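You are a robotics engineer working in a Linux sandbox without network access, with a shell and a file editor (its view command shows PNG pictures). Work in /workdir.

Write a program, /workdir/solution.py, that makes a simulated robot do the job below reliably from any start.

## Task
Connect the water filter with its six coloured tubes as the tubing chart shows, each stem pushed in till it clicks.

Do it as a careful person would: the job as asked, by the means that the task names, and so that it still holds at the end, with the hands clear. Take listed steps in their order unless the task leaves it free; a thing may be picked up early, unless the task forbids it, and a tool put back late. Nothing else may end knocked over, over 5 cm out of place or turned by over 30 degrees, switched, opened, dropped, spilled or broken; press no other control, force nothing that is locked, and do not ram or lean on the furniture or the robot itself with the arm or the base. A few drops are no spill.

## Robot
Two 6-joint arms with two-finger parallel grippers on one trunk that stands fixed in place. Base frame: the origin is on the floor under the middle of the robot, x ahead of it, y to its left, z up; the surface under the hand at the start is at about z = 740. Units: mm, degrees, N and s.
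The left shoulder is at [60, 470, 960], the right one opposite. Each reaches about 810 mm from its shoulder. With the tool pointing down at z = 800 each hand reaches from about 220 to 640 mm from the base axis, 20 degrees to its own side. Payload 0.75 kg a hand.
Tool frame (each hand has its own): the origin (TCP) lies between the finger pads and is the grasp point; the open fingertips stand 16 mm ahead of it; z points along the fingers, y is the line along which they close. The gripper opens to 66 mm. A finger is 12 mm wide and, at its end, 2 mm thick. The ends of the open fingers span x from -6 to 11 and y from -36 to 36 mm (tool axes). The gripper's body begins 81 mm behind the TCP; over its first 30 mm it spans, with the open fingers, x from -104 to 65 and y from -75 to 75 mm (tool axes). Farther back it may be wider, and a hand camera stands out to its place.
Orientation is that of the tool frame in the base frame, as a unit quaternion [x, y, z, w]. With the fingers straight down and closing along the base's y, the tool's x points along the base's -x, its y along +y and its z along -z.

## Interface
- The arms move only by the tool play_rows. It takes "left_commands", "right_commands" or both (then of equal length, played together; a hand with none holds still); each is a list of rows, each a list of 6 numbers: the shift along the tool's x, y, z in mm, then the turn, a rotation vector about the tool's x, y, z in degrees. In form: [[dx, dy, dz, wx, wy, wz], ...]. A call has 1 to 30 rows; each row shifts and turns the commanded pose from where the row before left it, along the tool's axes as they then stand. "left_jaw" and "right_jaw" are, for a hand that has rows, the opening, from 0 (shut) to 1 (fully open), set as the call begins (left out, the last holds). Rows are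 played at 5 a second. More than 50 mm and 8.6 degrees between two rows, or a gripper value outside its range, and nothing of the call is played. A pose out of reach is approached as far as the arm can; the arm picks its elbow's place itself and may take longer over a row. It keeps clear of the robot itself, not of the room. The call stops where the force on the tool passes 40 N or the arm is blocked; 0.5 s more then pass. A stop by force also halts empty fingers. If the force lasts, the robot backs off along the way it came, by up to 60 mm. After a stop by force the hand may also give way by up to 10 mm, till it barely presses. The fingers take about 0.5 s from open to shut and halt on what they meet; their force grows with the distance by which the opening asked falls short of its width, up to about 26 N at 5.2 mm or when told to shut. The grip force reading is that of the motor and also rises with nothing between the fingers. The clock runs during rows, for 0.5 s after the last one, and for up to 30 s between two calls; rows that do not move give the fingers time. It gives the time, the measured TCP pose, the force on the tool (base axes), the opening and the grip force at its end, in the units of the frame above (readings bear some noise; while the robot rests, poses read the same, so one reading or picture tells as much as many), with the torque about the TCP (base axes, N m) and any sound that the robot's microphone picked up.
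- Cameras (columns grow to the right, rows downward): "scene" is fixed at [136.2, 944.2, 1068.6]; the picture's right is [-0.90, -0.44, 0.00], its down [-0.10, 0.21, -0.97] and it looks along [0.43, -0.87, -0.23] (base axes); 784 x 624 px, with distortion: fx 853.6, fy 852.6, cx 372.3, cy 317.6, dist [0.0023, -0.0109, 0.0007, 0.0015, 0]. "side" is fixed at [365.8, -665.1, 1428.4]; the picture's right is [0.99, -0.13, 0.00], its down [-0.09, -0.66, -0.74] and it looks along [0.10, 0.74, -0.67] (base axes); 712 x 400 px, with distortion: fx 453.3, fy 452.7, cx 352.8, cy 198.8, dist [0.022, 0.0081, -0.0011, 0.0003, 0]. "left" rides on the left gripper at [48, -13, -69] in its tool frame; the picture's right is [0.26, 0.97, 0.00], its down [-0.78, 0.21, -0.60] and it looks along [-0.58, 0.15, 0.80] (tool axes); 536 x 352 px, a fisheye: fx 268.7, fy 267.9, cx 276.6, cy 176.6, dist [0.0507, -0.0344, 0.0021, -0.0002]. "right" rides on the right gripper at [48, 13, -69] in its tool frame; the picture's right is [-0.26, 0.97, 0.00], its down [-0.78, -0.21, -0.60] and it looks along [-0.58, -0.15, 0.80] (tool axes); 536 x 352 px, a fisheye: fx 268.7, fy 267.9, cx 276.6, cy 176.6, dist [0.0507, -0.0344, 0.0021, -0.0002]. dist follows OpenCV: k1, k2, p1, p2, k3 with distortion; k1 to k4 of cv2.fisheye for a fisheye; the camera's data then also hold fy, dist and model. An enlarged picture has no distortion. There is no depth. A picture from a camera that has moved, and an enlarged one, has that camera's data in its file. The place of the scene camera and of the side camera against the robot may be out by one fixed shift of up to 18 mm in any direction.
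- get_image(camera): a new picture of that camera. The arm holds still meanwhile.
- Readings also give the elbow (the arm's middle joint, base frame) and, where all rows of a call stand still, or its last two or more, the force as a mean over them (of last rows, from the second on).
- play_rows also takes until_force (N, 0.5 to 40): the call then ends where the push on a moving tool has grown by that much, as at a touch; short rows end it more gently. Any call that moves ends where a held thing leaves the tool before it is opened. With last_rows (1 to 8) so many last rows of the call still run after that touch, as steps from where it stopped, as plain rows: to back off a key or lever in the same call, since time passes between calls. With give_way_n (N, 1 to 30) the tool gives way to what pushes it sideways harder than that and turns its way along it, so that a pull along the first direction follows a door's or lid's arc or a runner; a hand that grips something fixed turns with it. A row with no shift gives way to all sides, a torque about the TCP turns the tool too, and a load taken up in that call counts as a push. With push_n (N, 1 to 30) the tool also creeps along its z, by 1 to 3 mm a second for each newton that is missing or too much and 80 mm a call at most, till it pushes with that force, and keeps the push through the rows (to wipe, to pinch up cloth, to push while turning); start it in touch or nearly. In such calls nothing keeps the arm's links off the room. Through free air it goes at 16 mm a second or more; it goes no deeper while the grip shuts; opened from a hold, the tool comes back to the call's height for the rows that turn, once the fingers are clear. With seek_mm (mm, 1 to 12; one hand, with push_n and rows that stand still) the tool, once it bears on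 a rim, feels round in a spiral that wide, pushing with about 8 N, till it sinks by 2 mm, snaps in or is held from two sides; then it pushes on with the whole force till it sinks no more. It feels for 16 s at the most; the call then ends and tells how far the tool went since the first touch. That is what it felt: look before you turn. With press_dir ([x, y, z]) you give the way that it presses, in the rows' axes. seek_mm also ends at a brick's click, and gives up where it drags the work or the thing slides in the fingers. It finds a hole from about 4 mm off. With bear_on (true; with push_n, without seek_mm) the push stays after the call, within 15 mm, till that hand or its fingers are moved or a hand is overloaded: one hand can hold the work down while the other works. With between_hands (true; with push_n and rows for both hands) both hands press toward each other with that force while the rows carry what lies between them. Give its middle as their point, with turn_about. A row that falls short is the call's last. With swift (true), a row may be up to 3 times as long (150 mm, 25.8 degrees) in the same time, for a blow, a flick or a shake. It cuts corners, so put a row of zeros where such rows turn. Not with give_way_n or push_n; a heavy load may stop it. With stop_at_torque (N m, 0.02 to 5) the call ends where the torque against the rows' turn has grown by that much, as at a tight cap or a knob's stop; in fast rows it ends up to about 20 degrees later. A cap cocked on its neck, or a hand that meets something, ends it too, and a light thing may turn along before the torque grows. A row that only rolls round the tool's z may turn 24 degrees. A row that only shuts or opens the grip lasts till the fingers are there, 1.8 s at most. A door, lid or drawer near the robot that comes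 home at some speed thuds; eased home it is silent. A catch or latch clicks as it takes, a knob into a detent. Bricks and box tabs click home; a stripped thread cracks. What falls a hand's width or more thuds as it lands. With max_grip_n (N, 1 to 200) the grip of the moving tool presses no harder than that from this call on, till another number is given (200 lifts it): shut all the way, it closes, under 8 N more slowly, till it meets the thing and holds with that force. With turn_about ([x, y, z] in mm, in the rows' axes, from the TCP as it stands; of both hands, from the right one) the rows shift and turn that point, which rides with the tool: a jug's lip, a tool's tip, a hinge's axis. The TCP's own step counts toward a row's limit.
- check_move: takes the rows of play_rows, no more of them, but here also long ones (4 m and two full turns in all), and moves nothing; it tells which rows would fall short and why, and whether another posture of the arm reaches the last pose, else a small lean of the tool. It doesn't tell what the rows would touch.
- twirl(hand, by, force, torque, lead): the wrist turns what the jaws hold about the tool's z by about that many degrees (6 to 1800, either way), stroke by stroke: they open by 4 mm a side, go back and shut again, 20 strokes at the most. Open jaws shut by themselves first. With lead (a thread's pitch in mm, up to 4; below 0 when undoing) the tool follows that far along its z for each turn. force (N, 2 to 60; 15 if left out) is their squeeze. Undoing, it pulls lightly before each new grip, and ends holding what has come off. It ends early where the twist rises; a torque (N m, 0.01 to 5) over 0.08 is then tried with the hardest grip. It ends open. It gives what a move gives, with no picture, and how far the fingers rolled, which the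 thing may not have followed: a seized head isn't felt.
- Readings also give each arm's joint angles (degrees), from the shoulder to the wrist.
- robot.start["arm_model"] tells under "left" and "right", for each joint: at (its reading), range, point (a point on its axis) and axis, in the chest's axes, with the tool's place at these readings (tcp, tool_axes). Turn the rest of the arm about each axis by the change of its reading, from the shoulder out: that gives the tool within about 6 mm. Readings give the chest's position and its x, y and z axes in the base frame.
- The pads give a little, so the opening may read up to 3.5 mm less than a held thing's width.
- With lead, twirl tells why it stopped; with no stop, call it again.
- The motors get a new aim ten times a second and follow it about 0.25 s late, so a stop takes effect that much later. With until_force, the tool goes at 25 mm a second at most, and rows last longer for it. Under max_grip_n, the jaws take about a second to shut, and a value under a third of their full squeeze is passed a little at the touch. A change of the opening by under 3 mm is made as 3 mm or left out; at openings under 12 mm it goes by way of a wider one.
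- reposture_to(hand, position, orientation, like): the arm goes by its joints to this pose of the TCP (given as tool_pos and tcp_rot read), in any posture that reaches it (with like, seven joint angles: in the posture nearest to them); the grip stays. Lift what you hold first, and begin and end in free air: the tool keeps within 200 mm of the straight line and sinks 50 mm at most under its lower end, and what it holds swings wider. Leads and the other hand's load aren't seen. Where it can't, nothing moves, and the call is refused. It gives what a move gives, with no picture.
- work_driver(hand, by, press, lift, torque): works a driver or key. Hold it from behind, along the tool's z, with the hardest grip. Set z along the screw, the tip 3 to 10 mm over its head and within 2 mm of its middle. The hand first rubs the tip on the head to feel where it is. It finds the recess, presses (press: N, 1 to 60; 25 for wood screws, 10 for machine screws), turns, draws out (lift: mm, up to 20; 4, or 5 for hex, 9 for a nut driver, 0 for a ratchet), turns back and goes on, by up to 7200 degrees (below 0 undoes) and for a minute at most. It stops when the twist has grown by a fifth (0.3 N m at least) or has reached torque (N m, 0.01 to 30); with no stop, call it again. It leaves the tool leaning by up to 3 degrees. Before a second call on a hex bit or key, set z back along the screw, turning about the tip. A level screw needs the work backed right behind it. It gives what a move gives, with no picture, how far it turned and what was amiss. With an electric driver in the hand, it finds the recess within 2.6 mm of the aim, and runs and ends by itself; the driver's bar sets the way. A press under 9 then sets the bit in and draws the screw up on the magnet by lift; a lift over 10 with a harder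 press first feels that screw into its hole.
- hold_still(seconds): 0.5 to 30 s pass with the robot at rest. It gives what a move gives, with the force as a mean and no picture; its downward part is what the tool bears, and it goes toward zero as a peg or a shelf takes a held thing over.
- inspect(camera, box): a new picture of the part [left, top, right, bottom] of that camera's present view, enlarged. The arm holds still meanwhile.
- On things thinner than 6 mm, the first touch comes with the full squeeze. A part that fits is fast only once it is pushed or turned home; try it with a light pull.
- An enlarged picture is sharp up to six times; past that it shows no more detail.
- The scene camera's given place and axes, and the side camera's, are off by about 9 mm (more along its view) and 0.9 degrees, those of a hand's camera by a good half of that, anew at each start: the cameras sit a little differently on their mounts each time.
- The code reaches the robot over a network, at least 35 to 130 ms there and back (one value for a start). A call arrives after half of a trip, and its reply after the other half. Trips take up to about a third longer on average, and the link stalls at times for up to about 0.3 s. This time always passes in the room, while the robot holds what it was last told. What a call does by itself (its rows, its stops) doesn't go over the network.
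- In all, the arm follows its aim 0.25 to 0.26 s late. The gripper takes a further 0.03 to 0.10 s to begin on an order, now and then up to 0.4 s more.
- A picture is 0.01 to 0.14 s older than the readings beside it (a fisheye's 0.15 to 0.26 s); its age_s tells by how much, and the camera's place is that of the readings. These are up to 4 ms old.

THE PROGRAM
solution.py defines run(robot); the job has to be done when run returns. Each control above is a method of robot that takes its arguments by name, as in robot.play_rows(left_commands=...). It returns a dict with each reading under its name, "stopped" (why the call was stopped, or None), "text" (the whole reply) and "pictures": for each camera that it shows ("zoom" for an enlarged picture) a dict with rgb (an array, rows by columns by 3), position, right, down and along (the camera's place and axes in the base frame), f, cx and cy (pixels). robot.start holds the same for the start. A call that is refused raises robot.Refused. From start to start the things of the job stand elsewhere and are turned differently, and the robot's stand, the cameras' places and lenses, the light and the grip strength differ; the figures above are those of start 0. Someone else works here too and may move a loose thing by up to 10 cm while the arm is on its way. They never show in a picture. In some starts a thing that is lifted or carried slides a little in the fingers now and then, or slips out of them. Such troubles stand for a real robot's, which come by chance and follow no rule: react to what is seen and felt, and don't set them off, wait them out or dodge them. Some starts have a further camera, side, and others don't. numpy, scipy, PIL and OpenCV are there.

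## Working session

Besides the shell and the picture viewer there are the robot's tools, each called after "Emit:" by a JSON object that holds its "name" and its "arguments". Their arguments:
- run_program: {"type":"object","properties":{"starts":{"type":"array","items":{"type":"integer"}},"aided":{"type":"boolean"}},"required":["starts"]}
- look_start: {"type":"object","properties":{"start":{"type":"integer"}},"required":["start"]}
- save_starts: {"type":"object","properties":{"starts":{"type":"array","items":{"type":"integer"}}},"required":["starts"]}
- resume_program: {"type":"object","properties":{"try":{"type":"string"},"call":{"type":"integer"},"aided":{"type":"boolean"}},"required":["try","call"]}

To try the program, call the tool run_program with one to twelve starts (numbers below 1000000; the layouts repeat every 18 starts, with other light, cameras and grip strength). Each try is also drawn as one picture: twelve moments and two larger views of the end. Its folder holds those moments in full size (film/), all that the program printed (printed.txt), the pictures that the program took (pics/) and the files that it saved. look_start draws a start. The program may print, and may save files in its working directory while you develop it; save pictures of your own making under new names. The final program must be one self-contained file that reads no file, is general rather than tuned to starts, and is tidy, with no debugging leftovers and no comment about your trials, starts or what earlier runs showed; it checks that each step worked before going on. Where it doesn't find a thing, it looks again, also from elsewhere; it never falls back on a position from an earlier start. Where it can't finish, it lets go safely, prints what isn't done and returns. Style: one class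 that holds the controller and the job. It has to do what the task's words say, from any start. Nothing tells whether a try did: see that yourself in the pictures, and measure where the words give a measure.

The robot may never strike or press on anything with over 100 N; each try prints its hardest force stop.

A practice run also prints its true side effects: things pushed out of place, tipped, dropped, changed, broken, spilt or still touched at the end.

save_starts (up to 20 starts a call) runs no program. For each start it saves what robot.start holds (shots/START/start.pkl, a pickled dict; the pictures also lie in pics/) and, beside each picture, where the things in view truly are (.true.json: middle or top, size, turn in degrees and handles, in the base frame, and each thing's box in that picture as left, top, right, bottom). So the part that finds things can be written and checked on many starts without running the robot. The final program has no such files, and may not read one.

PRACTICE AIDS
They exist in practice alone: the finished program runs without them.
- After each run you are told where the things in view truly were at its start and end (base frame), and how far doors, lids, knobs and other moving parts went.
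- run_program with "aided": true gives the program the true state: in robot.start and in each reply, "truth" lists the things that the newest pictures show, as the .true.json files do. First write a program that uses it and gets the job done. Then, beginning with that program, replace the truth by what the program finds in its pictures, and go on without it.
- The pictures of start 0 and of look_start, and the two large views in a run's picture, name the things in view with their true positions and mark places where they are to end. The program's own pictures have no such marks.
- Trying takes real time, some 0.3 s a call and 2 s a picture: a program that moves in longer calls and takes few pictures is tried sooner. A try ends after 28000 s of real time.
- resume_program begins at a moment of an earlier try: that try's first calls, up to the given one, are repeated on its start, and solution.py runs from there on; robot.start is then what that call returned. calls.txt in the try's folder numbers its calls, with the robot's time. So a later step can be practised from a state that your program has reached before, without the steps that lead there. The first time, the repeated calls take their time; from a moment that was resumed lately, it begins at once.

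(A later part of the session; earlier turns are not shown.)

```bash
cd /workdir && ls && cat src/4plug.py
```

```text
a_gain.py
a_gap.py
a_gap2.py
an1.py
an2.py
an3.py
an4.py
an5.py
an6.py
an7.py
brief.sh
cam.py
core.py
core_ctx10.py
core_final.py
dev.py
e0.py
e1.py
e10.py
e11.py
e12.py
e13.py
e14.py
e15.py
e16.py
e17.py
e2.py
e3.py
e4.py
e5.py
e6.py
e7.py
e8.py
e9.py
e_.py
ed.py
fm.sh
hb.pkl
hb_make.py
last.sh
lib0.py
mk.sh
mk15.py
mk16.py
mk17.py
mont.py
off.py
pics
pv.py
runs
sfm.py
sfm2.py
shots
show.py
solution.py
src
src_ctx10
src_ctx10b
src_ctx5
src_ctx8
src_ctx9
src_ctx9b
st.sh
start0
sum.py
t1.py
t10.py
t11.py
t12.py
t13.py
t14.py
t15.py
t16.py
t17.py
t18.py
t19.py
t2.py
t20.py
t21.py
t22.py
t23.py
t24.py
t25.py
t26.py
t27.py
t28.py
t29.py
t3.py
t30.py
t31.py
t32.py
t33.py
t34.py
t35.py
t36.py
t37.py
t38.py
t39.py
t4.py
t40.py
t41.py
t42.py
t43.py
t44.py
t45.py
t46.py
t5.py
t6.py
t7.py
t8.py
t9.py
tv.py
v
v_end.py
    # ---------------------------------------------------------------- plugs

    def learn_wood(self, views):
        """Takes the table's colour as the measure for a camera's brightness and colour cast."""
        x, y = np.meshgrid(np.arange(-250, -30, 3), np.arange(-700, 100, 3))
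        colours = []
        for view in views:
            pixels = self.pixels(view, np.stack([x, y, 0 * x], -1))
            colours.append(sample(view['log'], pixels)[sample(view['open'], pixels) > 0.99])
        self.wood[views[0]['hand']] = np.median(np.vstack(colours), axis=0)

    def likeness(self, view, colour, window=...):
        """For each pixel of a picture, or of a window in it, how much it looks like this tube."""
        if colour not in view:
            red, green, blue = np.moveaxis(blur(view['log'], 0.8) - self.wood[view['hand']], -1, 0)
            light, warm, cool = (red + green + blue) / 3 + view['shade'], red - green + 0.22, blue - green - 0.42
            plain = ramp(warm, -0.3, -0.15) * ramp(warm, 0.45, 0.25) * ramp(cool, 0.4, 0.25)
            grey = ramp(cool, -0.43 - 0.15 * view['shade'], -0.28) * ramp(cool, 0.26, 0.14)
            maps = dict(
                red=ramp(warm, 0.45, 0.7) * ramp(cool, -0.8, -0.6),
                green=ramp(warm, -0.03, -0.25) * ramp(cool, -0.05, -0.25),
                blue=ramp(cool, 0.15, 0.35),
                yellow=ramp(cool, -0.72, -0.98) * ramp(warm, -0.1, 0.05) * ramp(warm, 0.7, 0.55),
                black=ramp(light, -0.2, -0.55) * plain * grey,
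                white=ramp(cool, -0.34, -0.2) * ramp(light, -0.25, 0.0) * plain)
            view.update({kind: (255 * values).astype(np.uint8) for kind, values in maps.items()})
        return view[colour][window] / np.float32(255)

    def tube_mask(self, view, colour):
        """The pixels of a tube's colour in a survey; for black and white, without wide areas, gleams and fringes."""
        mask = self.likeness(view, colour) * view['open']
        if colour not in ('black', 'white'):
            return mask
        middle = self.camera(view)[1, 3]
        corners = np.clip([(x, middle + y, 0) for x, y in ((0, 450), (0, -450), (-500, -450), (-500, 450))], *TABLE)
        table = cv2.fillPoly(np.zeros_like(mask), [self.pixels(view, corners).astype(np.int32)], 1)
        if colour == 'black':
            mask = np.maximum(mask, cv2.erode(cv2.dilate(mask, np.ones((3, 3))), np.ones((3, 3))))
        rivals = self.likeness(view, 'blue') + self.likeness(view, 'black') * (colour == 'white')
        thick = cv2.dilate(cv2.erode(mask, np.ones((4, 4)), anchor=(1, 1)), np.ones((4, 4)), anchor=(2, 2))
        wide = cv2.dilate(blur(mask, 20), np.ones((35, 35)))
        return np.where(cv2.dilate(rivals, np.ones((9, 9))) > 0.5, thick, mask) * table * ramp(wide, 0.7, 0.6)

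    def trace_tube(self, views, colour):
        """Points in space on a tube and its plugs: each pixel of its colour, at the height on which the views agree."""
        heights = np.arange(3.0, 110, 3)
        masks = [self.tube_mask(view, colour) for view in views]
        layers = [np.dstack([blur(mask, 2), view['open']]) for view, mask in zip(views, masks)]
        cloud = [np.zeros((0, 3))]
        for view, mask in zip(views, masks):
            camera = self.camera(view)
            pixels = 2 * np.argwhere(mask[::2, ::2] > 0.5)[:, ::-1] - [view['cx'] - 0.5, view['cy'] - 0.5]
            rays = np.c_[pixels / view['f'], np.ones(len(pixels))] @ camera[:3, :3].T
            points = camera[:3, 3] + rays[:, None] * ((heights - camera[2, 3]) / rays[:, 2:])[..., None]
            points = points[(points[:, -1, 0] < 0) & (points[:, 0, 0] > TABLE[0, 0] - 60)][:3000]
            if not len(points):
                continue
            votes = sum(sample(layer, self.pixels(other, points))
                        for other, layer in zip(views, layers) if other is not view) + np.zeros(points.shape[:2] + (2,))
            tree = cKDTree(points[:, 0])
            near = tree.sparse_distance_matrix(tree, 16, output_type='coo_matrix')
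            near.data = np.exp(-near.data ** 2 / 60)
            company = near @ np.ones(len(points))
            agreed, seen = (near @ votes[..., k] / company[:, None] for k in (0, 1))
            agreement = (agreed + 0.06) / (seen + 0.2) - 0.0015 * heights
            points = points[np.arange(len(points)), agreement.argmax(1)]
            cloud.append(points[(agreement.max(1) > 0.25) & (company > 8) & (points[:, 0] < -11)])
        cloud = np.vstack(cloud)
        return cloud[np.unique((cloud / [1.5, 1.5, 6]).round(), axis=0, return_index=True)[1]]

    @staticmethod
    def attached(cloud, anchors):
        """The part of a cloud that hangs together with any of these points or, without any, its largest part."""
        tree = cKDTree(np.vstack([*anchors, cloud])[:, :2])
        links = tree.sparse_distance_matrix(tree, 20, output_type='coo_matrix')
        labels = connected_components(links, directed=False)[1]
        kept = labels[:len(anchors)] if anchors else np.bincount(labels, minlength=1).argmax()
        return cloud[np.isin(labels[len(anchors):], kept)]

    def lies_across(self, views, upper, lower):
        """How much of one tube is seen with another coming out on both its sides, as where it lies on that one."""
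        points = self.tubes[upper][cKDTree(self.tubes[lower][:, :2]).query(self.tubes[upper][:, :2])[0] < 8]
        offsets = np.multiply.outer([7, 12], heading(np.radians(np.arange(0, 180, 15)), np.zeros(12))).reshape(-1, 3)
        count = 0.0
        for view in views if len(points) else ():
            above, below = (ramp(blur(self.tube_mask(view, colour), 2), 0.6, 0.8) for colour in (upper, lower))
            one, other = (sample(below, self.pixels(view, points[:, None] + side * offsets)) for side in (1, -1))
            count += (sample(above, self.pixels(view, points[:, None])) * one * other).max(1).sum()
        return count

    @staticmethod
    def spot_plugs(cloud, colour):
        """The parts of a tube's cloud that are shaped like a plug, as (likeness, rough pose), best first."""
        squash = np.array([1, 1, 0.15])
        tree = cKDTree(cloud * squash)

        def filled(centres, offsets):
            places = centres.reshape((-1,) + (1,) * (offsets.ndim - 1) + (3,)) + offsets
            return (tree.query(places * squash, distance_upper_bound=2.2)[0] < 2.2).mean(-1)

        yaws = np.radians(np.arange(-180, 180, 10))
        ahead, aside = heading(yaws, 0 * yaws), heading(yaws + np.pi / 2, 0 * yaws)
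        centres = cloud[filled(cloud, 6.5 * ahead[::3]) > 0.6]
        centres = centres[np.unique((centres / [2.5, 2.5, 12]).round(), axis=0, return_index=True)[1]]

        def zone(lengths, widths):
            return filled(centres, np.stack([a * ahead + b * aside for a in lengths for b in widths], 1))

        match = (zone((-9, -3, 3, 9), (-7, 7)) + 0.3 * zone((-20, -28, -36), (0,)) - 0.5 * zone((-6, 6), (-13, 13))
                 - 0.4 * zone((-20, 19), (-7.5, 7.5)) - 0.3 * zone((35, 40) if colour == 'white' else (19, 26), (0,)))
        plugs = []
        for index in np.argsort(-match, axis=None)[:(match > 0.6).sum()]:
            centre, yaw = centres[index // len(yaws)], yaws[index % len(yaws)]
            if all(np.linalg.norm(centre - plug[:3]) > 12 or np.cos(yaw - plug[3]) < -0.5 for _, plug in plugs):
                plugs.append((match.flat[index], np.r_[centre[:2], max(centre[2], BODY_RADIUS), yaw, 0]))
        return plugs[:6]

    def leads_into(self, colour, port):
        """Whether the last survey shows this tube running up to the port."""
        return (abs(self.tubes[colour] - PORTS[port] - [-45, 0, -2]) < [15, 9, 14]).all(1).sum() > 30

    def failures_near(self, colour, place, radius):
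        """How often a grasp of this tube has come to nothing near a place."""
        return sum(kind == colour and np.linalg.norm(other - place) < radius for kind, other in self.failures)

    def find_plugs(self, views, colour):
        """The plugs of a tube that these views show, as (belief, pose), best first."""
        stuck = {port: np.r_[PORTS[port] - [17, 0, 0], 0, 0] for port in CHART[colour] if self.leads_into(colour, port)}
        roughs = [(likeness, rough) for likeness, rough in self.spot_plugs(self.tubes[colour], colour)
                  if all(np.linalg.norm(rough[:3] - plug[:3]) > 25 for plug in stuck.values())]
        roughs += [(1.0, plug) for port, plug in stuck.items() if port not in self.seated]
        found = []
        for likeness, rough in roughs:
            ends = rough[:3] + np.outer([-BODY_END, 0, BODY_END], heading(*rough[3:]))
            showing = [view for view in views if sample(view['open'], self.pixels(view, ends)).min() > 0.5]
            showing = sorted(showing, key=lambda view: abs(self.camera(view)[1, 3] - rough[1]))[:3]
            if showing and (TABLE[0, :2] < rough[:2]).all() and rough[1] < TABLE[1, 1] + 25:
                spread = np.array([2.5, 2, 3 if len(showing) > 1 else 0.5, 0.15, 0.06 if rough[2] < 13 else 0.2])
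                plug, fit = self.fit_plug(showing, [self.camera(view) for view in showing], colour, rough, spread)
                along, aside, _ = ((self.tubes[colour] - plug[:3]) @ turn([0, 0, plug[3]])).T
                fan = (abs(np.hypot(along, aside) - 42) < 5) & (abs(aside) < 25)
                tail = min(1, (fan & (along < 0)).sum() / 10) - min(1, (fan & (along > 0)).sum() / 10)
                doubts = self.failures_near(colour, plug[:3], 15)
                found.append((fit + 0.4 * (likeness - 1) + 0.2 * (tail - 1) - 0.1 * doubts, plug))
        found.sort(key=lambda entry: -entry[0])
        return [(belief, plug) for k, (belief, plug) in enumerate(found)
                if belief > 0.3 and all(np.linalg.norm(plug[:3] - other[:3]) > 13 for _, other in found[:k])]

    @staticmethod
    def plug_outline(plugs, eye, grown):
        """Points on the outlines of plugs seen from eye, grown by some mm: body sides and ends, stem sides and tip."""
        middle, axis = plugs[:, None, :3], heading(plugs[:, 3], plugs[:, 4])[:, None]
        sight = unit(middle + BODY_END * axis - eye)
        aside = unit(np.cross(axis, sight))
        slant = (axis * sight).sum(-1, keepdims=True)
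        steep = np.sqrt(np.maximum(1 - slant ** 2, 0.05))
        upward = np.sign(slant) * np.cross(axis, aside)

        def sides(first, last, radius):
            steps = first + (last - first) * np.linspace(0, 1, 8)[:, None]
            return np.concatenate([middle + steps * axis + side * (radius + grown) * aside for side in (1, -1)], 1)

        def end(at, radius, degrees):
            angles = np.radians(degrees)[:, None]
            rim = np.sin(angles) * (radius + grown) * aside + np.sign(at) * np.cos(angles) * radius * upward
            return middle + (at + np.sign(at) * grown * np.cos(angles) / steep) * axis + rim

        hidden = np.clip(BODY_END + 7 * np.maximum(slant, 0) / steep + 1, 0, STEM_END - 2)
        return (sides(-BODY_END + 2, BODY_END - 2, BODY_RADIUS),
                end(-BODY_END + 0.9, BODY_RADIUS - 0.2, [-75, -65, -55, -45, 45, 55, 65, 75]),
                end(BODY_END - 0.3, BODY_RADIUS - 0.25, np.linspace(-70, 70, 12)),
                sides(hidden, STEM_END - 1, STEM_RADIUS),
                end(STEM_END - 0.8, STEM_RADIUS, np.linspace(-70, 70, 10)))

    def patch(self, view, camera, colour, plug, scale, held):
        """The part of a picture around a plug, blurred to a scale in mm, as (scale, corner, colours, log picture)."""
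        zoom = view['f'] / np.linalg.norm(plug[:3] - camera[:3, 3])
        scale = max(scale, 1.3 / zoom)
        middle = project(view, carry(np.linalg.inv(camera), plug[:3]))
        corner = np.clip(middle - 50 * zoom, 0, len(view['log']) - 20).astype(int)
        window = tuple(slice(edge, edge + int(100 * zoom) + 20) for edge in corner[::-1])
        shown = 1 if held else view['open'][window]
        kinds = np.dstack([self.likeness(view, kind, window) * shown for kind in (colour, 'white')])
        return scale, corner, blur(kinds, 0.5 * scale * zoom), blur(view['log'][window], 0.5 * scale * zoom)

    def fit_plug(self, views, cameras, colour, start, spread, held=False):
        """The plug's pose that best explains the pictures, and how well it does so, from 0 to 1."""
        shares, scales = (0.25, 0.15, 0.2, 0.2, 0.2), (1.6, 0.7, 0.2)
        if not held and start[0] + STEM_END * np.cos(start[3]) > -10:
            # The stem is in a port or lost against the blocks.
            stuck, shares = self.port_of(colour, start) is not None, (0.45, 0.3, 0.25, 0, 0)
            spread = np.array([3, 0.7, 0.4, 0.02, 0.02]) if stuck else spread * [1, 1, 1, 1, 0.1]
        outline = self.plug_outline(start[None], cameras[0][:3, 3], 0)
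        sizes = [part.shape[1] for part in outline]
        weights, on_stem = np.repeat(np.divide(shares, sizes), sizes), np.repeat([False] * 3 + [True] * 2, sizes)
        if held:
            weights = weights * (self.in_sight(views[0]['hand'], carry(FLIP, np.concatenate(outline, 1)[0])) > 0)
        patches = {scale: [self.patch(view, camera, colour, start, scale, held) for view, camera in zip(views, cameras)]
                   for scale in scales}

        def score(plugs, scale):
            total = 0.0
            for view, camera, (width, corner, kinds, log) in zip(views, cameras, patches[scale]):
                eye = camera[:3, 3]
                rims = (np.concatenate(self.plug_outline(plugs, eye, grown), 1) for grown in (-width, width))
                inner, outer = (project(view, (rim - eye) @ camera[:3, :3]) - corner for rim in rims)
                within, without = sample(kinds, inner), sample(kinds, outer)
                step = sample(log, inner) - sample(log, outer)
                step = abs(step.mean(-1)) + 2 * abs(step[..., 2] - step[..., 0])
                edge = step / (step + 0.25)
                body = within[..., 0] * (edge + 1 - without[..., 0]) / 2
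                stem = within[..., 1] * edge * (1 if colour == 'white' else 1 - without[..., 0])
                total = total + np.where(on_stem, stem, body) @ weights / weights.sum()
            return total / len(views) - 0.004 * (((plugs - start) / spread) ** 2).sum(1)

        return evolve(score, start, spread, scales, size=100)
```

```bash
cd /workdir && cat src/7act.py
```

```text
    # ---------------------------------------------------------------- taking and laying down

    def descend(self, thing, grip, backs):
        return all(self.go(grip.hand, self.grasp_pose(thing, grip, back), step=12, least=1) for back in backs)

    def take(self, colour, plug, grip):
        """Looks closely at a plug and grasps it; gives its pose in the grip, or None."""
        hand, views, outside = grip.hand, [], grip._replace(shift=grip.shift + grip.entry)
        self.use(hand)
        if not self.go(hand, self.grasp_pose(plug, outside, 120), opening=grip.opening):
            return None
        for back, spread in ((70, [4, 4, 2, 0.12, 0.1]), (30, [2, 2, 1.5, 0.05, 0.07])):
            if not self.descend(plug, outside, [back]):
                return None
            views.append(self.look(hand, carry(np.linalg.inv(self.where(hand)), plug[:3]), 170))
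            plug, fit = self.fit_plug(views, [self.camera(view) for view in views], colour, plug, np.array(spread))
            plug[2] = max(plug[2], BODY_RADIUS)
            if fit < 0.28:
                self.failures.append((colour, plug[:3]))
                return None
        slide = (grip._replace(shift=grip.shift + part * grip.entry) for part in (1, 0.7, 0.4, 0.15, 0) if grip.entry)
        if not (self.descend(plug, outside, (18, 12, 6)) and all(self.descend(plug, step, [2]) for step in slide)
                and self.descend(plug, grip, [0]) and 11 < self.grip(hand) < 23):
            return None
        grasp = np.linalg.inv(self.where(hand) @ FLIP)
        return np.r_[carry(grasp, plug[:3]) * [1, 0, 1], 0, np.arcsin((grasp[:3, :3] @ heading(*plug[3:]))[2])]

    def lift(self, hand, entry=0):
        """Draws what is held from under other tubes, the way the fingers came or else backward, and raises it."""
        pose = moved(self.where(hand), [0, 0, 8] - (entry or -18) * unit(self.where(hand)[:3, 0] * [1, 1, 0]))
        x, _, z = carry(pose, GRIP_POINT)
        raised = moved(pose, (min(0, -60 - x), 0, max(0, CARRY_HEIGHT - z)))
        return self.go(hand, pose, step=10) and self.go(hand, raised, step=15)

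    def lay_down(self, hand, goal):
        return self.go(hand, moved(goal, (0, 0, 70)), step=15) and self.go(hand, moved(goal, (0, 0, 2)), step=12)

    def let_go(self, hand):
        """Opens the fingers without pulling, and draws the hand back and up."""
        self.play(hand, self.holding_aim(hand))
        self.play(hand, self.aim[hand], max(24, self.reading[hand + '_gripper_width'] + 6), rest=3, max_grip_n=200)
        self.go(hand, self.where(hand) @ frame(position=(0, 0, -45)), step=10)
        self.play(hand, moved(self.aim[hand], (-20, 0, max(10, 170 - self.where(hand)[2, 3]))))
        self.repose(hand, self.aim[hand])

    def pinch(self, colour, piece, grip):
        """Centres the fingers on a piece of tube by a close look and pinches it; gives the piece's pose, or None."""
        hand, asides = grip.hand, np.arange(-25, 25.1, 0.5)
        self.use(hand)
        if not (self.go(hand, self.grasp_pose(piece, grip, 120), opening=grip.opening)
                and self.descend(piece, grip, [45])):
            return None
        view = self.look(hand, carry(np.linalg.inv(self.where(hand)), piece[:3]), 170)
        across = np.outer(asides, heading(piece[3] + np.pi / 2, 0.0))
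        grid = piece[:3] + across[:, None] + np.outer(range(-6, 7, 2), heading(piece[3], 0.0))
        profile = sample(self.likeness(view, colour) * view['open'], self.pixels(view, grid)).mean(1)
        profile = np.convolve(profile, np.ones(13) / 13, 'same') - 0.01 * abs(asides)
        piece = piece + np.r_[across[profile.argmax()], 0, 0]
        for deeper in (0.5, 4) if profile.max() > 0.2 else ():
            for opening, backs in ((grip.opening, (20, 10, 3)), (12, [-deeper])):
                if not (self.play(hand, self.aim[hand], opening)
                        and self.descend(piece, grip._replace(opening=opening), backs)):
                    return None
                self.play(hand, self.holding_aim(hand))  # fingers that press on the table jam as they shut
            if self.grip(hand, 14) > 3:
                return piece
        return None

    def shift(self, colour, piece, port, grip, goal):
        """Takes a tube behind its plug and moves it to where the plug can be grasped."""
        hand = grip.hand
        self.setbacks['shift', port] += 1
        self.setbacks['connect', port] //= 2
        if self.pinch(colour, piece, grip) is not None:
            if np.linalg.norm(goal[:3, 3] - self.where(hand)[:3, 3]) < 100:
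                self.go(hand, moved(goal, (0, 0, 6)), step=10)
            elif self.lift(hand):
                self.lay_down(hand, goal)
        self.let_go(hand)

    def move(self, colour, ends, piece, grip, y):
        """Lifts a loose tube by its bend and lays it down straight at y."""
        self.setbacks['move', colour] += 1
        held = self.pinch(colour, piece, grip)
        if held is not None and all(self.go(grip.hand, pose, step=20)
                                    for pose in self.carry_path(colour, ends, held, grip, y)):
            for port in CHART[colour]:
                self.setbacks['connect', port] = 0
        else:
            self.failures.append((colour, piece[:3]))
        self.let_go(grip.hand)

    # ---------------------------------------------------------------- plugging in

    def see_held(self, hand, colour, held, spread):
        """The held plug's pose in the grip, how well that fits, and the picture that shows it."""
        view = self.look(hand, carry(FLIP, held[:3] + 13 * heading(*held[3:])), 140, 1.4 if colour == 'white' else 0.45)
        centred = held * [1, 0, 1, 0, 1]
        held, fit = self.fit_plug([view], [FLIP @ self.mount[hand]], colour, centred, np.array(spread), held=True)
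        return held, fit * (11 < self.reading[hand + '_gripper_width'] < 16.5), view

    @staticmethod
    def tip(held):
        """The held stem's tip in the tool's axes."""
        return carry(FLIP, held[:3] + STEM_END * heading(*held[3:]))

    def depth(self, hand, held):
        """How far the held stem's tip is beyond the face of the ports."""
        return carry(self.where(hand), self.tip(held))[0]

    def see_hole(self, view, port):
        """Where a port is by this picture, or None where it is hidden or not found."""
        hand = view['hand']
        rings = self.find_rings(view, PORTS[port], (4, 4), 0.2)
        shown = self.in_sight(hand, carry(np.linalg.inv(self.where(hand)), PORTS[port])) > 3
        return rings[0][1] if shown and rings and rings[0][0] > 0.3 else None

    def bring(self, hand, held, roll, place, **options):
        """Moves the held stem's tip to a place, with the stem parallel to the ports."""
        rotation = attitude(0, -np.degrees(held[4]), roll)
        return self.go(hand, frame(rotation, place - rotation @ self.tip(held)), **options)

    def line_up(self, hand, colour, held, roll, port):
        """Holds the stem before the port till two looks agree on its pose; gives that pose and the hole, or None."""
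        # Where the nearer finger would hide the port, the hand stands aside to peer past it.
        hidden = 8 - self.in_sight(hand, carry(FLIP, held[:3] + (STEM_END + 30) * heading(*held[3:])))
        place = PORTS[port] - [30, 0, 0] - SIDE[hand] * max(0, hidden) * attitude(roll=roll)[:, 1]
        for look in range(3):
            if not (self.bring(hand, held, roll, place + [-8, 0, 3], step=10)
                    and self.bring(hand, held, roll, place, least=1)):
                return None
            before = self.tip(held)
            held, fit, view = self.see_held(hand, colour, held, [1 + look / 2, 0.3, 1 + look / 2, 0.02, 0.06])
            if fit == 0 or not -3 < -np.degrees(held[4]) < 35:
                return None
            hole = self.see_hole(view, port)
            if hole is None:
                self.sight_ports(self.look(hand, carry(np.linalg.inv(self.where(hand)), PORTS[port]), 130), 10, [port])
            elif fit > 0.2 and np.linalg.norm(self.tip(held) - before) < 2.5:
                return held, hole
        return None

    def insert(self, hand, colour, held, port):
        """Brings the held stem into the port, aiming anew after each miss, and pushes it; tells whether it got in."""
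        seen, fit, _ = self.see_held(hand, colour, held, [2, 0.4, 1.5, 0.02, 0.1])
        held = seen if fit > 0.33 else held
        roll, early = self.best_push(hand, colour, port, -np.degrees(held[4]))[1], 0.0
        if fit == 0 or not self.bring(hand, held, roll, PORTS[port] + [-50, 0, CARRY_HEIGHT - PORT_HEIGHT], step=15):
            return False
        for attempt, (aside, above) in enumerate(AIMS):
            lined_up = self.line_up(hand, colour, held, roll, port)
            if lined_up is None:
                return False
            held, hole = lined_up
            for gap in (23, 16, 10, 4, -1, -5, -8):
                if gap == -8 and self.depth(hand, held) < 2.2 - early:
                    break
                place = hole + [-gap, aside, above + 0.6 * early]
                if not self.bring(hand, held, roll, place, least=1, push=np.zeros(3) if gap < 0 else None):
                    return False
                if gap == 16 and attempt == 0:
                    nearer = self.see_hole(self.look(hand, self.tip(held), 130), port)
                    hole = hole if nearer is None else nearer
            depth = self.depth(hand, held)
            if depth > 3.5 - early and self.push_home(hand, held, port):
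                return True
            # A stem that meets the face early is farther from the camera, and so lower, than it looked.
            early = np.clip(0.6 - depth, 0, 1.5)
            if not self.go(hand, moved(self.where(hand), (-16, 0, 0))) or depth < -4 and attempt:
                return False
        return False

    def push_home(self, hand, held, port):
        """Pushes along the port's axis, ever more firmly, till the stem clicks; tells whether it is in at all."""
        start, trim = self.where(hand), np.zeros(3)
        line = place = carry(start, GRIP_POINT)
        for force in PUSHES:
            goal = moved(start, [place[0] - line[0] + 2, 0, 0] + trim)
            if self.go(hand, goal, push=np.array([force, 0, 0]), step=50, least=1, rest=2) and self.clicked:
                self.play(hand, moved(self.aim[hand], (FOLLOW_THROUGH, 0, 0)), least=1, rest=2)
            before, place, depth = place, carry(self.where(hand), GRIP_POINT), self.depth(hand, held)
            if self.clicked and place[0] - before[0] < 0.9:
                # The stem didn't spring in, as where the fingers meet the block: it needs one push with a new grip.
                self.clicked, self.setbacks['push', port] = False, FIRM_PUSHES - 1
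                break
            if self.clicked or depth > 20:
                break
            if force >= 7 and depth < 7.5 or force >= 12 and depth < 8.5:
                return False
            trim = np.clip(trim + 0.5 * (line - place) * [0, 1, 1], -3, 3)
        return True

    def put_aside(self, colour, port, grip):
        """Lays a plug that is still in the fingers down where it can be grasped anew."""
        hand = grip.hand
        if self.reading[hand + '_gripper_width'] > 5 and self.lift(hand):
            plug = np.r_[carry(self.where(hand), GRIP_POINT), yaw_of(-self.where(hand)[:3, 0]), 0]
            pose = self.grasp_pose(plug, grip._replace(roll=np.clip(grip.roll, -10, 10)))
            goal = self.best_place(colour, plug, port, grip, pose)[1]
            if goal is not None:
                self.lay_down(hand, goal)

    def connect(self, colour, plug, port, grip):
        """Takes a plug to its port and pushes it home, which the click tells."""
        self.clicked = False
        hand, held = grip.hand, self.take(colour, plug, grip)
        if held is not None and self.port_of(colour, plug) is not None:
            self.setbacks['push', port] += int(self.depth(hand, held) > 15.5)
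            self.push_home(hand, held, port)
        elif held is not None and not (self.lift(hand, grip.entry) and self.insert(hand, colour, held, port)):
            self.put_aside(colour, port, grip)
            self.clicked = False
        self.let_go(hand)
        if self.clicked or self.setbacks['push', port] >= FIRM_PUSHES:
            self.seated.add(port)
            self.setbacks['push', port] = 0
        else:
            self.setbacks['connect', port] += 1

    # ---------------------------------------------------------------- the job

    def next_step(self):
        """Looks at the table, from farther rows too where need be, and decides what to do; None if nothing."""
        untidy = self.untidy(self.survey(*FRONT_ROW))
        step = self.choose_plug()
        if len(self.seated) == len(PORTS):
            return None
        if step is None or untidy:
            step = self.choose_move(self.survey(*BACK_ROW)) or step or self.choose_plug()
        if step is None:
            self.failures.clear()
            self.survey(*SPARE_ROW)
            step = self.choose_plug()
        return step

    def work(self):
        for hand in HANDS:
            self.park(hand)
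        if all(self.get_bearings(hand) for hand in HANDS):
            for _ in range(MOST_STEPS):
                step = self.next_step()
                if step is None:
                    break
                action, arguments = step
                try:
                    action(*arguments)
                except self.robot.Refused:
                    self.let_go(self.active)
        self.park(self.active)
        for colour, ports in CHART.items():
            for port in sorted(set(ports) - self.seated):
                print(f'Not done: the {colour} tube is not home in the {PORT_NAMES[port]} port.')
```

```bash
cd /workdir && cat hb_make.py && cat off.py && cat src/3cam.py && cat src/1head.py && nproc
```

```text
# collects held-plug pictures of the logged runs, grouped by grasp
from off import *
import re
out=[]
for run in sorted(glob.glob('runs/03[5-7]_*')+glob.glob('runs/04[458]_*')):
    V=Views(run); txt=open(run+'/dbg.txt').read().split('STEP ')[1:]
    if len(V.files)!=len(V.meta): print('skip',run,len(V.files),len(V.meta)); continue
    for k,s in enumerate(txt):
        m=re.search(r'CONNECT (\w+) port (\d+)',s); idx=[int(x) for x in re.findall(r'v(\d+) held',s)]
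        if not m or not idx: continue
        P=re.findall(r'push (\d+) tip (\S+) (\S+) (\S+)',s); ok=bool(P) and float(P[-1][1])>13
        res=np.array([[float(x) for x in p[2:]] for p in P[-6:-1]] or [[0,0]]).mean(0)
        views=[dict(file=V.files[i],**{a:V.meta[i][a] for a in ('f','cx','cy','hand','opening','mount','wood','shade')},**V.meta[i]['fits'][0]) for i in idx]
        out.append(dict(run=run[5:],step=k,colour=m[1],ok=ok,res=res,views=views,misses=len(re.findall('gap -5',s))-ok))
pickle.dump(out,open('hb.pkl','wb'))
import collections
for c in CHART:
    G=[g for g in out if g['colour']==c]; f=[g['views'][1]['fit'] for g in G if len(g['views'])>1]
    print(c,len(G),'ok',sum(g['ok'] for g in G),'first',sum(g['ok'] and g['misses']==0 for g in G),'fit',np.percentile(f,[2,10,50,90]),'res',np.mean([g['res'] for g in G if g['ok']],0),np.std([g['res'] for g in G if g['ok']],0))
import pickle, glob, os, time, numpy as np, cv2, types
from core import *
from mont import mont
np.set_printoptions(precision=2, suppress=True, linewidth=220)
class Views:
    def __init__(s, run):
        s.D = pickle.load(open(run + '/D.pkl', 'rb')); s.files = [f for f in sorted(glob.glob(run + '/pics/*zoom*.png'), key=lambda f: int(os.path.basename(f).split('_')[0])) if not os.path.basename(f).startswith('000')]
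        s.meta = s.D['views']
    def __len__(s): return len(s.meta)
    def __getitem__(s, i):
        v = dict(s.meta[i]); v['rgb'] = cv2.imread(s.files[i])[..., ::-1].copy(); v['log'] = np.log(v['rgb'].astype(np.float32) + 8); v['light'] = v['log'].mean(2); v['i'] = i; v.setdefault('shade', 0.0 if v['tag'] == 'station' else .45)
        s.j.mount[v['hand']] = v['mount']; v['open'] = s.j.beside_fingers(v)
        return v
    def where(s, **k): return [i for i, m in enumerate(s.meta) if all(m.get(a) == b for a, b in k.items())]
def load(run, cls=FilterPlumber):
    V = Views(run); V.j = cls(types.SimpleNamespace(start=V.D['start'])); return V.j, V
def dots(im, uv, c=(0, 255, 0), r=1):
    for p in np.reshape(uv, (-1, 2)):
        if np.isfinite(p).all() and abs(p).max() < 5000: cv2.circle(im, (int(round(p[0] * 8)), int(round(p[1] * 8))), int(r * 8), c, -1, cv2.LINE_AA, 3)
    return im
def bgr(v): return v['rgb'][..., ::-1].copy()
def fl(a, n=2): return ' '.join(f'{float(x):.{n}f}' for x in np.ravel(a))

PEN = dict(red=(0, 0, 255), green=(0, 170, 0), blue=(255, 60, 0), yellow=(0, 200, 230), black=(0, 0, 0), white=(255, 255, 255))
def setup(j, V, idx):
    views = [V[i] for i in idx]
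    for v in views:
        h = v['hand']; j.calibration[h] = v['cal']
        w = [m['wood'] for m in V.meta if m['hand'] == h and m['wood'] is not None]
        if w: j.wood[h] = w[0]
        else: j.learn_wood([v])
    return views
def plan_view(clouds, plugs, k=1.6, seated=()):
    im = np.full((int(530 * k), int(1020 * k), 3), 150, np.uint8)
    top = lambda p: np.stack([(240 - p[..., 1]) * k, (10 - p[..., 0]) * k + 110 * k], -1); side = lambda p: np.stack([(240 - p[..., 1]) * k, (105 - p[..., 2]) * k], -1)
    for i, p in enumerate(PORTS): cv2.putText(im, str(i), tuple(top(p).astype(int).tolist()), 0, .5, (0, 255, 0) if i in seated else (60, 60, 60), 2)
    for c, P in clouds.items(): dots(im, top(P), PEN[c], 1); dots(im, side(P), PEN[c], .6)
    for c, L in plugs.items():
        for f, p in L:
            a, b = top(p[:3] - 12 * heading(*p[3:])).astype(int).tolist(), top(p[:3] + 28 * heading(*p[3:])).astype(int).tolist()
            cv2.arrowedLine(im, a, b, (255, 0, 255), 1, cv2.LINE_AA); cv2.putText(im, f'{f:.2f}/{p[2]:.0f}', (a[0] + 10, a[1] + 10), 0, .45, (255, 255, 0), 1)
    return im
    # ---------------------------------------------------------------- cameras

    def look(self, hand, point, size, shade=0.45):
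        """An enlarged picture, size pixels of the camera's view wide, around a point given in the tool's axes."""
        lens, ray = self.lens[hand], unit(carry(np.linalg.inv(self.mount[hand]), point))
        middle = np.array([lens['cx'], lens['cy']]) + lens['f'] * np.arccos(ray[2]) * unit(ray[:2])
        corner = np.clip(middle - size / 2, 0, np.array(lens['rgb'].shape[1::-1]) - size).astype(int).tolist()
        view = dict(self.robot.inspect(camera=hand, box=corner + [edge + size for edge in corner])['pictures']['zoom'])
        view.update(hand=hand, shade=shade, read=self.read_pose(hand), opening=self.reading[hand + '_gripper_width'],
                    jacobian=self.forward(hand, np.radians(self.reading[hand + '_joint angles'])[JOINTS])[1])
        view['log'] = np.log(view['rgb'].astype(np.float32) + 8)
        view['light'] = view['log'].mean(2)
        view['open'] = self.beside_fingers(view)
        return view

    def true_pose(self, hand, read, jacobian, calibration=None):
        """Where in the board frame the tool is when it reads so."""
        board_shift, board_turn, joints, tool_shift, tool_turn = np.split(
            self.calibration[hand] if calibration is None else calibration, [3, 6, 10, 13])
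        twist = jacobian[..., 1:5] @ joints
        bent = Rotation.from_rotvec(twist[..., 3:]).as_matrix() @ read[..., :3, :3]
        pose = read.copy()
        pose[..., :3, :3] = turn(board_turn) @ bent @ turn(tool_turn)
        pose[..., :3, 3] = (read[..., :3, 3] + twist[..., :3] + bent @ tool_shift
                            - BOARD_GUESS - board_shift) @ turn(board_turn).T
        return pose

    def camera(self, view):
        return self.true_pose(view['hand'], view['read'], view['jacobian']) @ self.mount[view['hand']]

    def pixels(self, view, points):
        return project(view, carry(np.linalg.inv(self.camera(view)), points))

    @staticmethod
    def finger_outline(side, opening, length):
        """Corners of a finger's outline as the hand's camera sees it, back to this length from its tip."""
        corners = np.array([[5 + 0.2 * length, 2 + 0.45 * length, 16 - length], [5, 2, 16], [5, 0, 16],
                            [-5, 0, 16], [-5 - 0.35 * length, 0.1 * length, 16 - length]])
        return (corners + [0, opening / 2, 0]) * [1, side, 1]

    def beside_fingers(self, view):
        """1 where the picture shows the room and 0 where it shows the hand's own fingers."""
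        mask = np.ones(view['light'].shape, np.float32)
        for side in (1, -1):
            root = np.array([[-40, 10, -60], [-20, 60, -60], [20, 60, -20]]) + [0, view['opening'] / 2, 0]
            outline = np.vstack([self.finger_outline(side, view['opening'], 40), root * [1, side, 1]])
            corners = project(view, carry(np.linalg.inv(self.mount[view['hand']]), outline))
            cv2.fillPoly(mask, [np.clip(corners, -9000, 9000).astype(np.int32)], 0)
        return cv2.erode(mask, np.ones((9, 9)))

    def in_sight(self, hand, points):
        """By how much points in the tool's axes clear the camera's view of the nearer finger, as it holds a plug."""
        eye, side = self.mount[hand][:3, 3], -SIDE[hand]
        normal = unit(np.cross([5, side * 6.8, 16] - eye, [0.2, 0.1 * side, -1]))
        return (eye - points) @ normal * side * np.sign(normal[1])

    def find_fingers(self, hand, views):
        """Corrects the camera's place on the hand from where it sees the fingertips."""
        mount = self.mount[hand]

        def score(shifts, scale):
            total = 0.0
            for view in views:
                light = blur(view['light'], scale / 2)
                for side in (1, -1):
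                    corners = self.finger_outline(side, view['opening'], 15)
                    edges = np.array([np.linspace(a, b, 8)[1:-1] for a, b in zip(corners, corners[1:])])
                    seen = project(view, (edges - mount[:3, 3] - shifts[:, None, None]) @ mount[:3, :3])
                    along = unit(seen[:, :, -1:] - seen[:, :, :1])
                    outward = side * scale * np.stack([-along[..., 1], along[..., 0]], -1)
                    contrast = sample(light, seen + outward) - sample(light, seen - outward)
                    total = total + np.tanh(contrast).mean(2) @ [0.3, 0.05, 0.35, 0.3]
            return total / (2 * len(views))

        shift, quality = evolve(score, np.zeros(3), np.full(3, 5.0), (12, 5, 1.5))
        if quality > 0.3:
            mount[:3, 3] += shift
        return quality

    # ---------------------------------------------------------------- ports

    def find_rings(self, view, centre, reach, pitch, scale=1.0):
        """Ring-like spots on the plane of the ports near centre, as (support from 0 to 1, point), best first."""
        margin = int(np.ceil(10 * scale / pitch))
        across, up = (np.arange(-n, n + 1) * pitch for n in (np.array(reach) / pitch).astype(int) + margin)
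        grid = centre + np.stack(np.broadcast_arrays(0.0, across[None], up[:, None]), -1)
        patch = blur(sample(view['light'], self.pixels(view, grid), np.nan), 0.8)
        slope_up, slope_across = np.nan_to_num(np.gradient(patch, pitch))
        strength = np.hypot(slope_up, slope_across) + 0.05
        offsets = np.arange(-margin, margin + 1) * pitch
        radius = np.hypot(offsets[None], offsets[:, None]) + 1e-6
        weight = sum(sign * np.exp(-0.5 * ((radius - edge * scale) / (0.6 * pitch)) ** 2) for edge, sign in RING_EDGES)
        weight = weight / abs(weight).sum() / radius
        support = (cv2.filter2D(slope_across / strength, -1, weight * offsets[None])
                   + cv2.filter2D(slope_up / strength, -1, weight * offsets[:, None]))
        peaks = (support == cv2.dilate(support, np.ones((margin, margin)))) & (support > 0.15)
        rings = []
        for row, column in np.argwhere(peaks[margin:-margin, margin:-margin]) + margin:
            lines = support[row, column - 1:column + 2], support[row - 1:row + 2, column]
            finer = [0.5 * (a - c) / (a - 2 * b + c - 1e-9) for a, b, c in lines]
            rings.append((support[row, column], grid[row, column] + np.r_[0, finer] * pitch))
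        return sorted(rings, key=lambda ring: -ring[0])

    def note_port(self, view, port, point):
        camera = self.camera(view)
        ray = unit((point - camera[:3, 3]) @ camera[:3, :3])
        self.sightings[view['hand']].append((view['read'], view['jacobian'], PORTS[port], ray))

    def calibrate(self, hand):
        """Fits the hand's calibration to all its sightings of ports; gives each sighting's miss in mm."""
        reads, jacobians, ports, rays = map(np.array, zip(*self.sightings[hand]))

        def misses(scaled):
            cameras = self.true_pose(hand, reads, jacobians, scaled * CALIBRATION_SPREAD) @ self.mount[hand]
            local = np.einsum('nij,ni->nj', cameras[:, :3, :3], ports - cameras[:, :3, 3])
            return np.cross(local, rays), np.linalg.norm(local, axis=1, keepdims=True)

        def residuals(scaled):
            miss, distance = misses(scaled)
            miss = miss / (0.15 + 0.001 * distance)
            return np.r_[(miss / (1 + (miss ** 2).sum(1, keepdims=True) / 9) ** 0.25).ravel(), scaled]

        scaled = least_squares(residuals, self.calibration[hand] / CALIBRATION_SPREAD).x
        self.calibration[hand] = scaled * CALIBRATION_SPREAD
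        return np.linalg.norm(misses(scaled)[0], axis=1)

    @staticmethod
    def match_ports(points):
        """The largest set of these points that is spaced like the row of ports, as {port: point}."""
        best, along = {}, PORTS[:, 1]
        for first in points:
            for second in points[abs(first[1] - points[:, 1] - 80) < 52]:
                for port in range(len(PORTS) - 1):
                    stretch = (first[1] - second[1]) / (along[port] - along[port + 1])
                    if not 0.6 < stretch < 1.6 or abs(first[2] - second[2]) > 0.2 * (first[1] - second[1]):
                        continue
                    match = {port: first, port + 1: second}
                    for other in sorted(set(range(len(PORTS))) - set(match), key=lambda k: abs(k - port - 0.5)):
                        near = sorted(match, key=lambda k: abs(k - other))[:3]
                        line = np.polyfit(along[near], [match[k] for k in near], 1)
                        distance = np.linalg.norm(points - line[0] * along[other] - line[1], axis=1)
                        if distance.min() < 2 + 0.07 * abs(along[other] - along[near[0]]):
                            match[other] = points[distance.argmin()]
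                    best = max(best, match, key=len)
        return best

    def find_board(self, views):
        """Gives the hand its first calibration from pictures of the row of ports, all taken from one place."""
        view = views[0]
        centre = np.array([0.0, self.camera(view)[1, 3], PORT_HEIGHT])
        rings = sorted((ring for part in views for scale in (0.75, 0.87, 1.0, 1.15, 1.32)
                        for ring in self.find_rings(part, centre, (520, 100), 0.7, scale)[:12]), key=lambda r: -r[0])
        points = []
        for support, point in rings:
            if support > 0.4 and all(np.linalg.norm(point - other) > 8 for other in points):
                points.append(point)
        match = self.match_ports(np.array(points[:25]).reshape(-1, 3))
        if len(match) >= 7:
            for port, point in match.items():
                self.note_port(view, port, point)
            if np.median(self.calibrate(view['hand'])) < 1.0:
                return True
        self.sightings[view['hand']].clear()
        self.calibration[view['hand']][:] = 0
        return False

    def sight_ports(self, view, reach, ports=range(len(PORTS))):
        """Refines the hand's calibration with the open ports that this picture shows."""
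        camera, count = self.camera(view), 0
        for port in ports:
            ray = PORTS[port] - camera[:3, 3]
            distance = np.linalg.norm(ray)
            if ray[0] > 0.35 * distance and distance < 1.4 * view['f']:
                rings = self.find_rings(view, PORTS[port], (reach, reach), np.clip(distance / view['f'], 0.25, 0.5))
                if rings and rings[0][0] > 0.5:
                    self.note_port(view, port, rings[0][1])
                    count += 1
        if count:
            self.calibrate(view['hand'])
        return count

"""Connects the water filter's six tubes to their ports, guided by the two hand cameras.

Each hand first calibrates its camera against its own fingers and the row of ports. Then, step by step, the robot
pictures the table and either sorts a tangled tube into its lane, shifts a plug that can't be grasped, or takes a
plug to its port and pushes it in till it clicks. The next pictures show how that went and decide the next step.
"""
from collections import Counter, namedtuple
from itertools import product

import cv2
import numpy as np
from scipy.optimize import least_squares
from scipy.sparse.csgraph import connected_components
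from scipy.spatial import cKDTree
from scipy.spatial.transform import Rotation

HANDS = ('left', 'right')
SIDE = {'left': 1, 'right': -1}
JOINTS = [0, 1, 3, 4, 5, 6]
FULL_OPENING = 66.0
ARM_LENGTH = 606.0
STAND = 1129.0  # the least sum of x and z at which the gripper's body clears the edge of the robot's stand
CARRY_HEIGHT = 85.0
MOST_STEPS = 60

# Degrees by which a joint rests off its command after turning up or down, and their growth per mm of reach.
LAGS = np.array([[-0.17, -0.4, -0.05, -0.1, -0.1, -0.1], [0.17, 0.28, 0.68, 0.2, 0.15, 0.2]])
LAG_GROWTH = np.array([[0, 0.00135, 0, 0, 0, 0], [0, 0.0046, 0, 0, 0, 0]])
SAG = np.array([0, 0.0025, 0.0003, 0, 0, 0])  # degrees per mm of reach
STIFFNESS = np.array([2500, 2900, 3700, 1300, 2300, 300])  # N mm per degree

# The grip's axes are the tool's with x forward and z up toward the wrist.
FLIP = np.diag([-1.0, 1.0, -1.0, 1.0])

# The board frame: origin on the table under the supply port, x into the ports, y to the left, z up.
PORT_HEIGHT = 45.0
PORT_NAMES = ('supply out', 'sediment in', 'sediment out', 'carbon in', 'carbon out', 'membrane in',
              'membrane pure', 'membrane waste', 'drain in', 'faucet in', 'faucet tank')
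PORTS = np.array([[0.0, -along, PORT_HEIGHT] for along in (0, 85, 135, 205, 255, 325, 375, 425, 505, 590, 640)])
TANK = np.array([0.0, -745.0, PORT_HEIGHT])
TABLE = np.array([[-345.0, -850, 0], [-8, 232, 0]])  # the part in front of the board
RING_EDGES = ((8.5, 1.0), (5.5, -1.0), (4.0, 0.5))  # radii in a port's face, and how much brighter it gets outward

# The tubing chart, by the ports' places in the row. The yellow tube comes fixed to the tank.
CHART = {'yellow': (10,), 'blue': (6, 9), 'black': (7, 8), 'green': (4, 5), 'white': (2, 3), 'red': (0, 1)}
# Ports are served from right to left, but the black tube comes before the blue one, whose loop surrounds it,
# and begins with the port that is harder to reach.
ORDER = (10, 7, 8, 9, 6, 5, 4, 3, 2, 1, 0)
# Loose tubes wait side by side in that order, so that none is dragged over another or ends up under a loop.
LANES = {'red': 135, 'white': 0, 'green': -150, 'blue': -305, 'black': -470}
WAITING_X = -80.0
LEGS = {'red': 150, 'white': 150, 'green': 150, 'blue': 178, 'black': 150}  # from the middle of the bend to a plug
# A survey takes a row of pictures, given by the x it aims at, the hand's lean and the y of its first picture.
FRONT_ROW, BACK_ROW, SPARE_ROW = (-105, 5, 150), (-215, -12, 150), (-130, 0, 220)
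BOARD_GUESS = np.array([520.0, 370.0, 740.0])  # in the base frame; only where the search for the ports begins

# A plug is given by the middle of its body and its yaw and pitch; lengths run from there toward the stem's tip.
BODY_RADIUS, BODY_END, STEM_RADIUS, STEM_END = 7.5, 12.0, 3.12, 28.0
GRIP_POINT = np.array([0.0, 0.0, 11.0])
FINGER_ROOM = 34.5  # from the stem's tip back to the fingers' middle at the blocks' top, for the stem to go home

# Offsets of the aim, sideways and upward, for successive approaches to a port, and the forces that follow.
AIMS = ((0, 0.4), (0, 0.6), (0, 1.2), (0, -0.3), (0.8, 0.6), (-0.8, 0.6), (0, 2.0), (0, -1.1))
PUSHES = (1, 2, 3, 5, 7, 9, 12, 17, 22, 27)
FOLLOW_THROUGH = 1.6  # from where a stem clicks to the bottom of its port
FIRM_PUSHES = 3  # after so many, a stem that is in to its shoulder counts as home even if no click was heard

# How far each part of a hand's calibration may be out: board shift and turn, joints, tool shift and turn.
CALIBRATION_SPREAD = np.r_[150, 200, 5, np.radians([0.3, 0.3, 4]), np.radians([1, 1, 2, 2]),
                           2, 2, 2, np.radians([0.8, 0.8, 4])]

# Lean and roll are the hand's angles about the thing held; shift is how far ahead of its middle it is gripped.
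# With an entry, the fingers come down that much farther ahead and slide back, pushing aside what hangs over it.
Grip = namedtuple('Grip', 'cost hand lean roll shift opening entry', defaults=[0])


def turn(vector):
    return cv2.Rodrigues(np.asarray(vector, float))[0]


def turn_vector(matrix):
    return Rotation.from_matrix(matrix[:3, :3]).as_rotvec()


def frame(rotation=np.eye(3), position=(0, 0, 0)):
    pose = np.eye(4)
    pose[:3, :3], pose[:3, 3] = rotation, position
    return pose


def moved(pose, shift):
    return frame(position=shift) @ pose


def carry(pose, points):
    return np.asarray(points) @ pose[:3, :3].T + pose[:3, 3]


def unit(vectors):
    return vectors / np.maximum(np.linalg.norm(vectors, axis=-1, keepdims=True), 1e-9)


def attitude(yaw=0.0, lean=0.0, roll=0.0):
    """Fingers down, leant forward, rolled about the forward line, then turned about the vertical."""
    return Rotation.from_euler('ZXY', [yaw, roll, -lean], degrees=True).as_matrix() @ FLIP[:3, :3]


def ramp(values, low, high):
    return np.clip((values - low) / (high - low), 0, 1)


def heading(yaw, pitch):
    return np.stack([np.cos(yaw) * np.cos(pitch), np.sin(yaw) * np.cos(pitch), np.sin(pitch)], -1)


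def project(view, points):
    """Pixels of points given in the camera's axes."""
    return points[..., :2] / np.maximum(points[..., 2:], 1.0) * view['f'] + [view['cx'] - 0.5, view['cy'] - 0.5]


def sample(image, pixels, outside=0.0):
    flat = pixels.reshape(-1, pixels.shape[-2], 2).astype(np.float32)
    values = cv2.remap(image, flat, None, cv2.INTER_LINEAR, borderValue=(outside,) * 4)
    return values.reshape(pixels.shape[:-1] + image.shape[2:])


def blur(image, width):
    return cv2.GaussianBlur(image, (0, 0), width)


def yaw_of(vector):
    return np.arctan2(vector[1], vector[0])


def evolve(score, start, spread, scales, size=200, rounds=8):
    """The best parameters near start, by differential evolution on ever finer scales."""
    random = np.random.default_rng(0)
    flock = start + spread * random.normal(size=(5 * size, len(spread)))
    flock[0] = start
    for scale in scales:
        values = score(flock, scale)
        for _ in range(rounds):
            order = np.argsort(-values)[:size]
            flock, values = flock[order], values[order]
            leader, one, other = (flock[random.integers(n, size=size)] for n in (size // 5, size, size))
            trials = leader + random.uniform(0.2, 0.9, (size, 1)) * (one - other)
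            flock, values = np.vstack([flock, trials]), np.r_[values, score(trials, scale)]
    return flock[values.argmax()], values.max()


2
```

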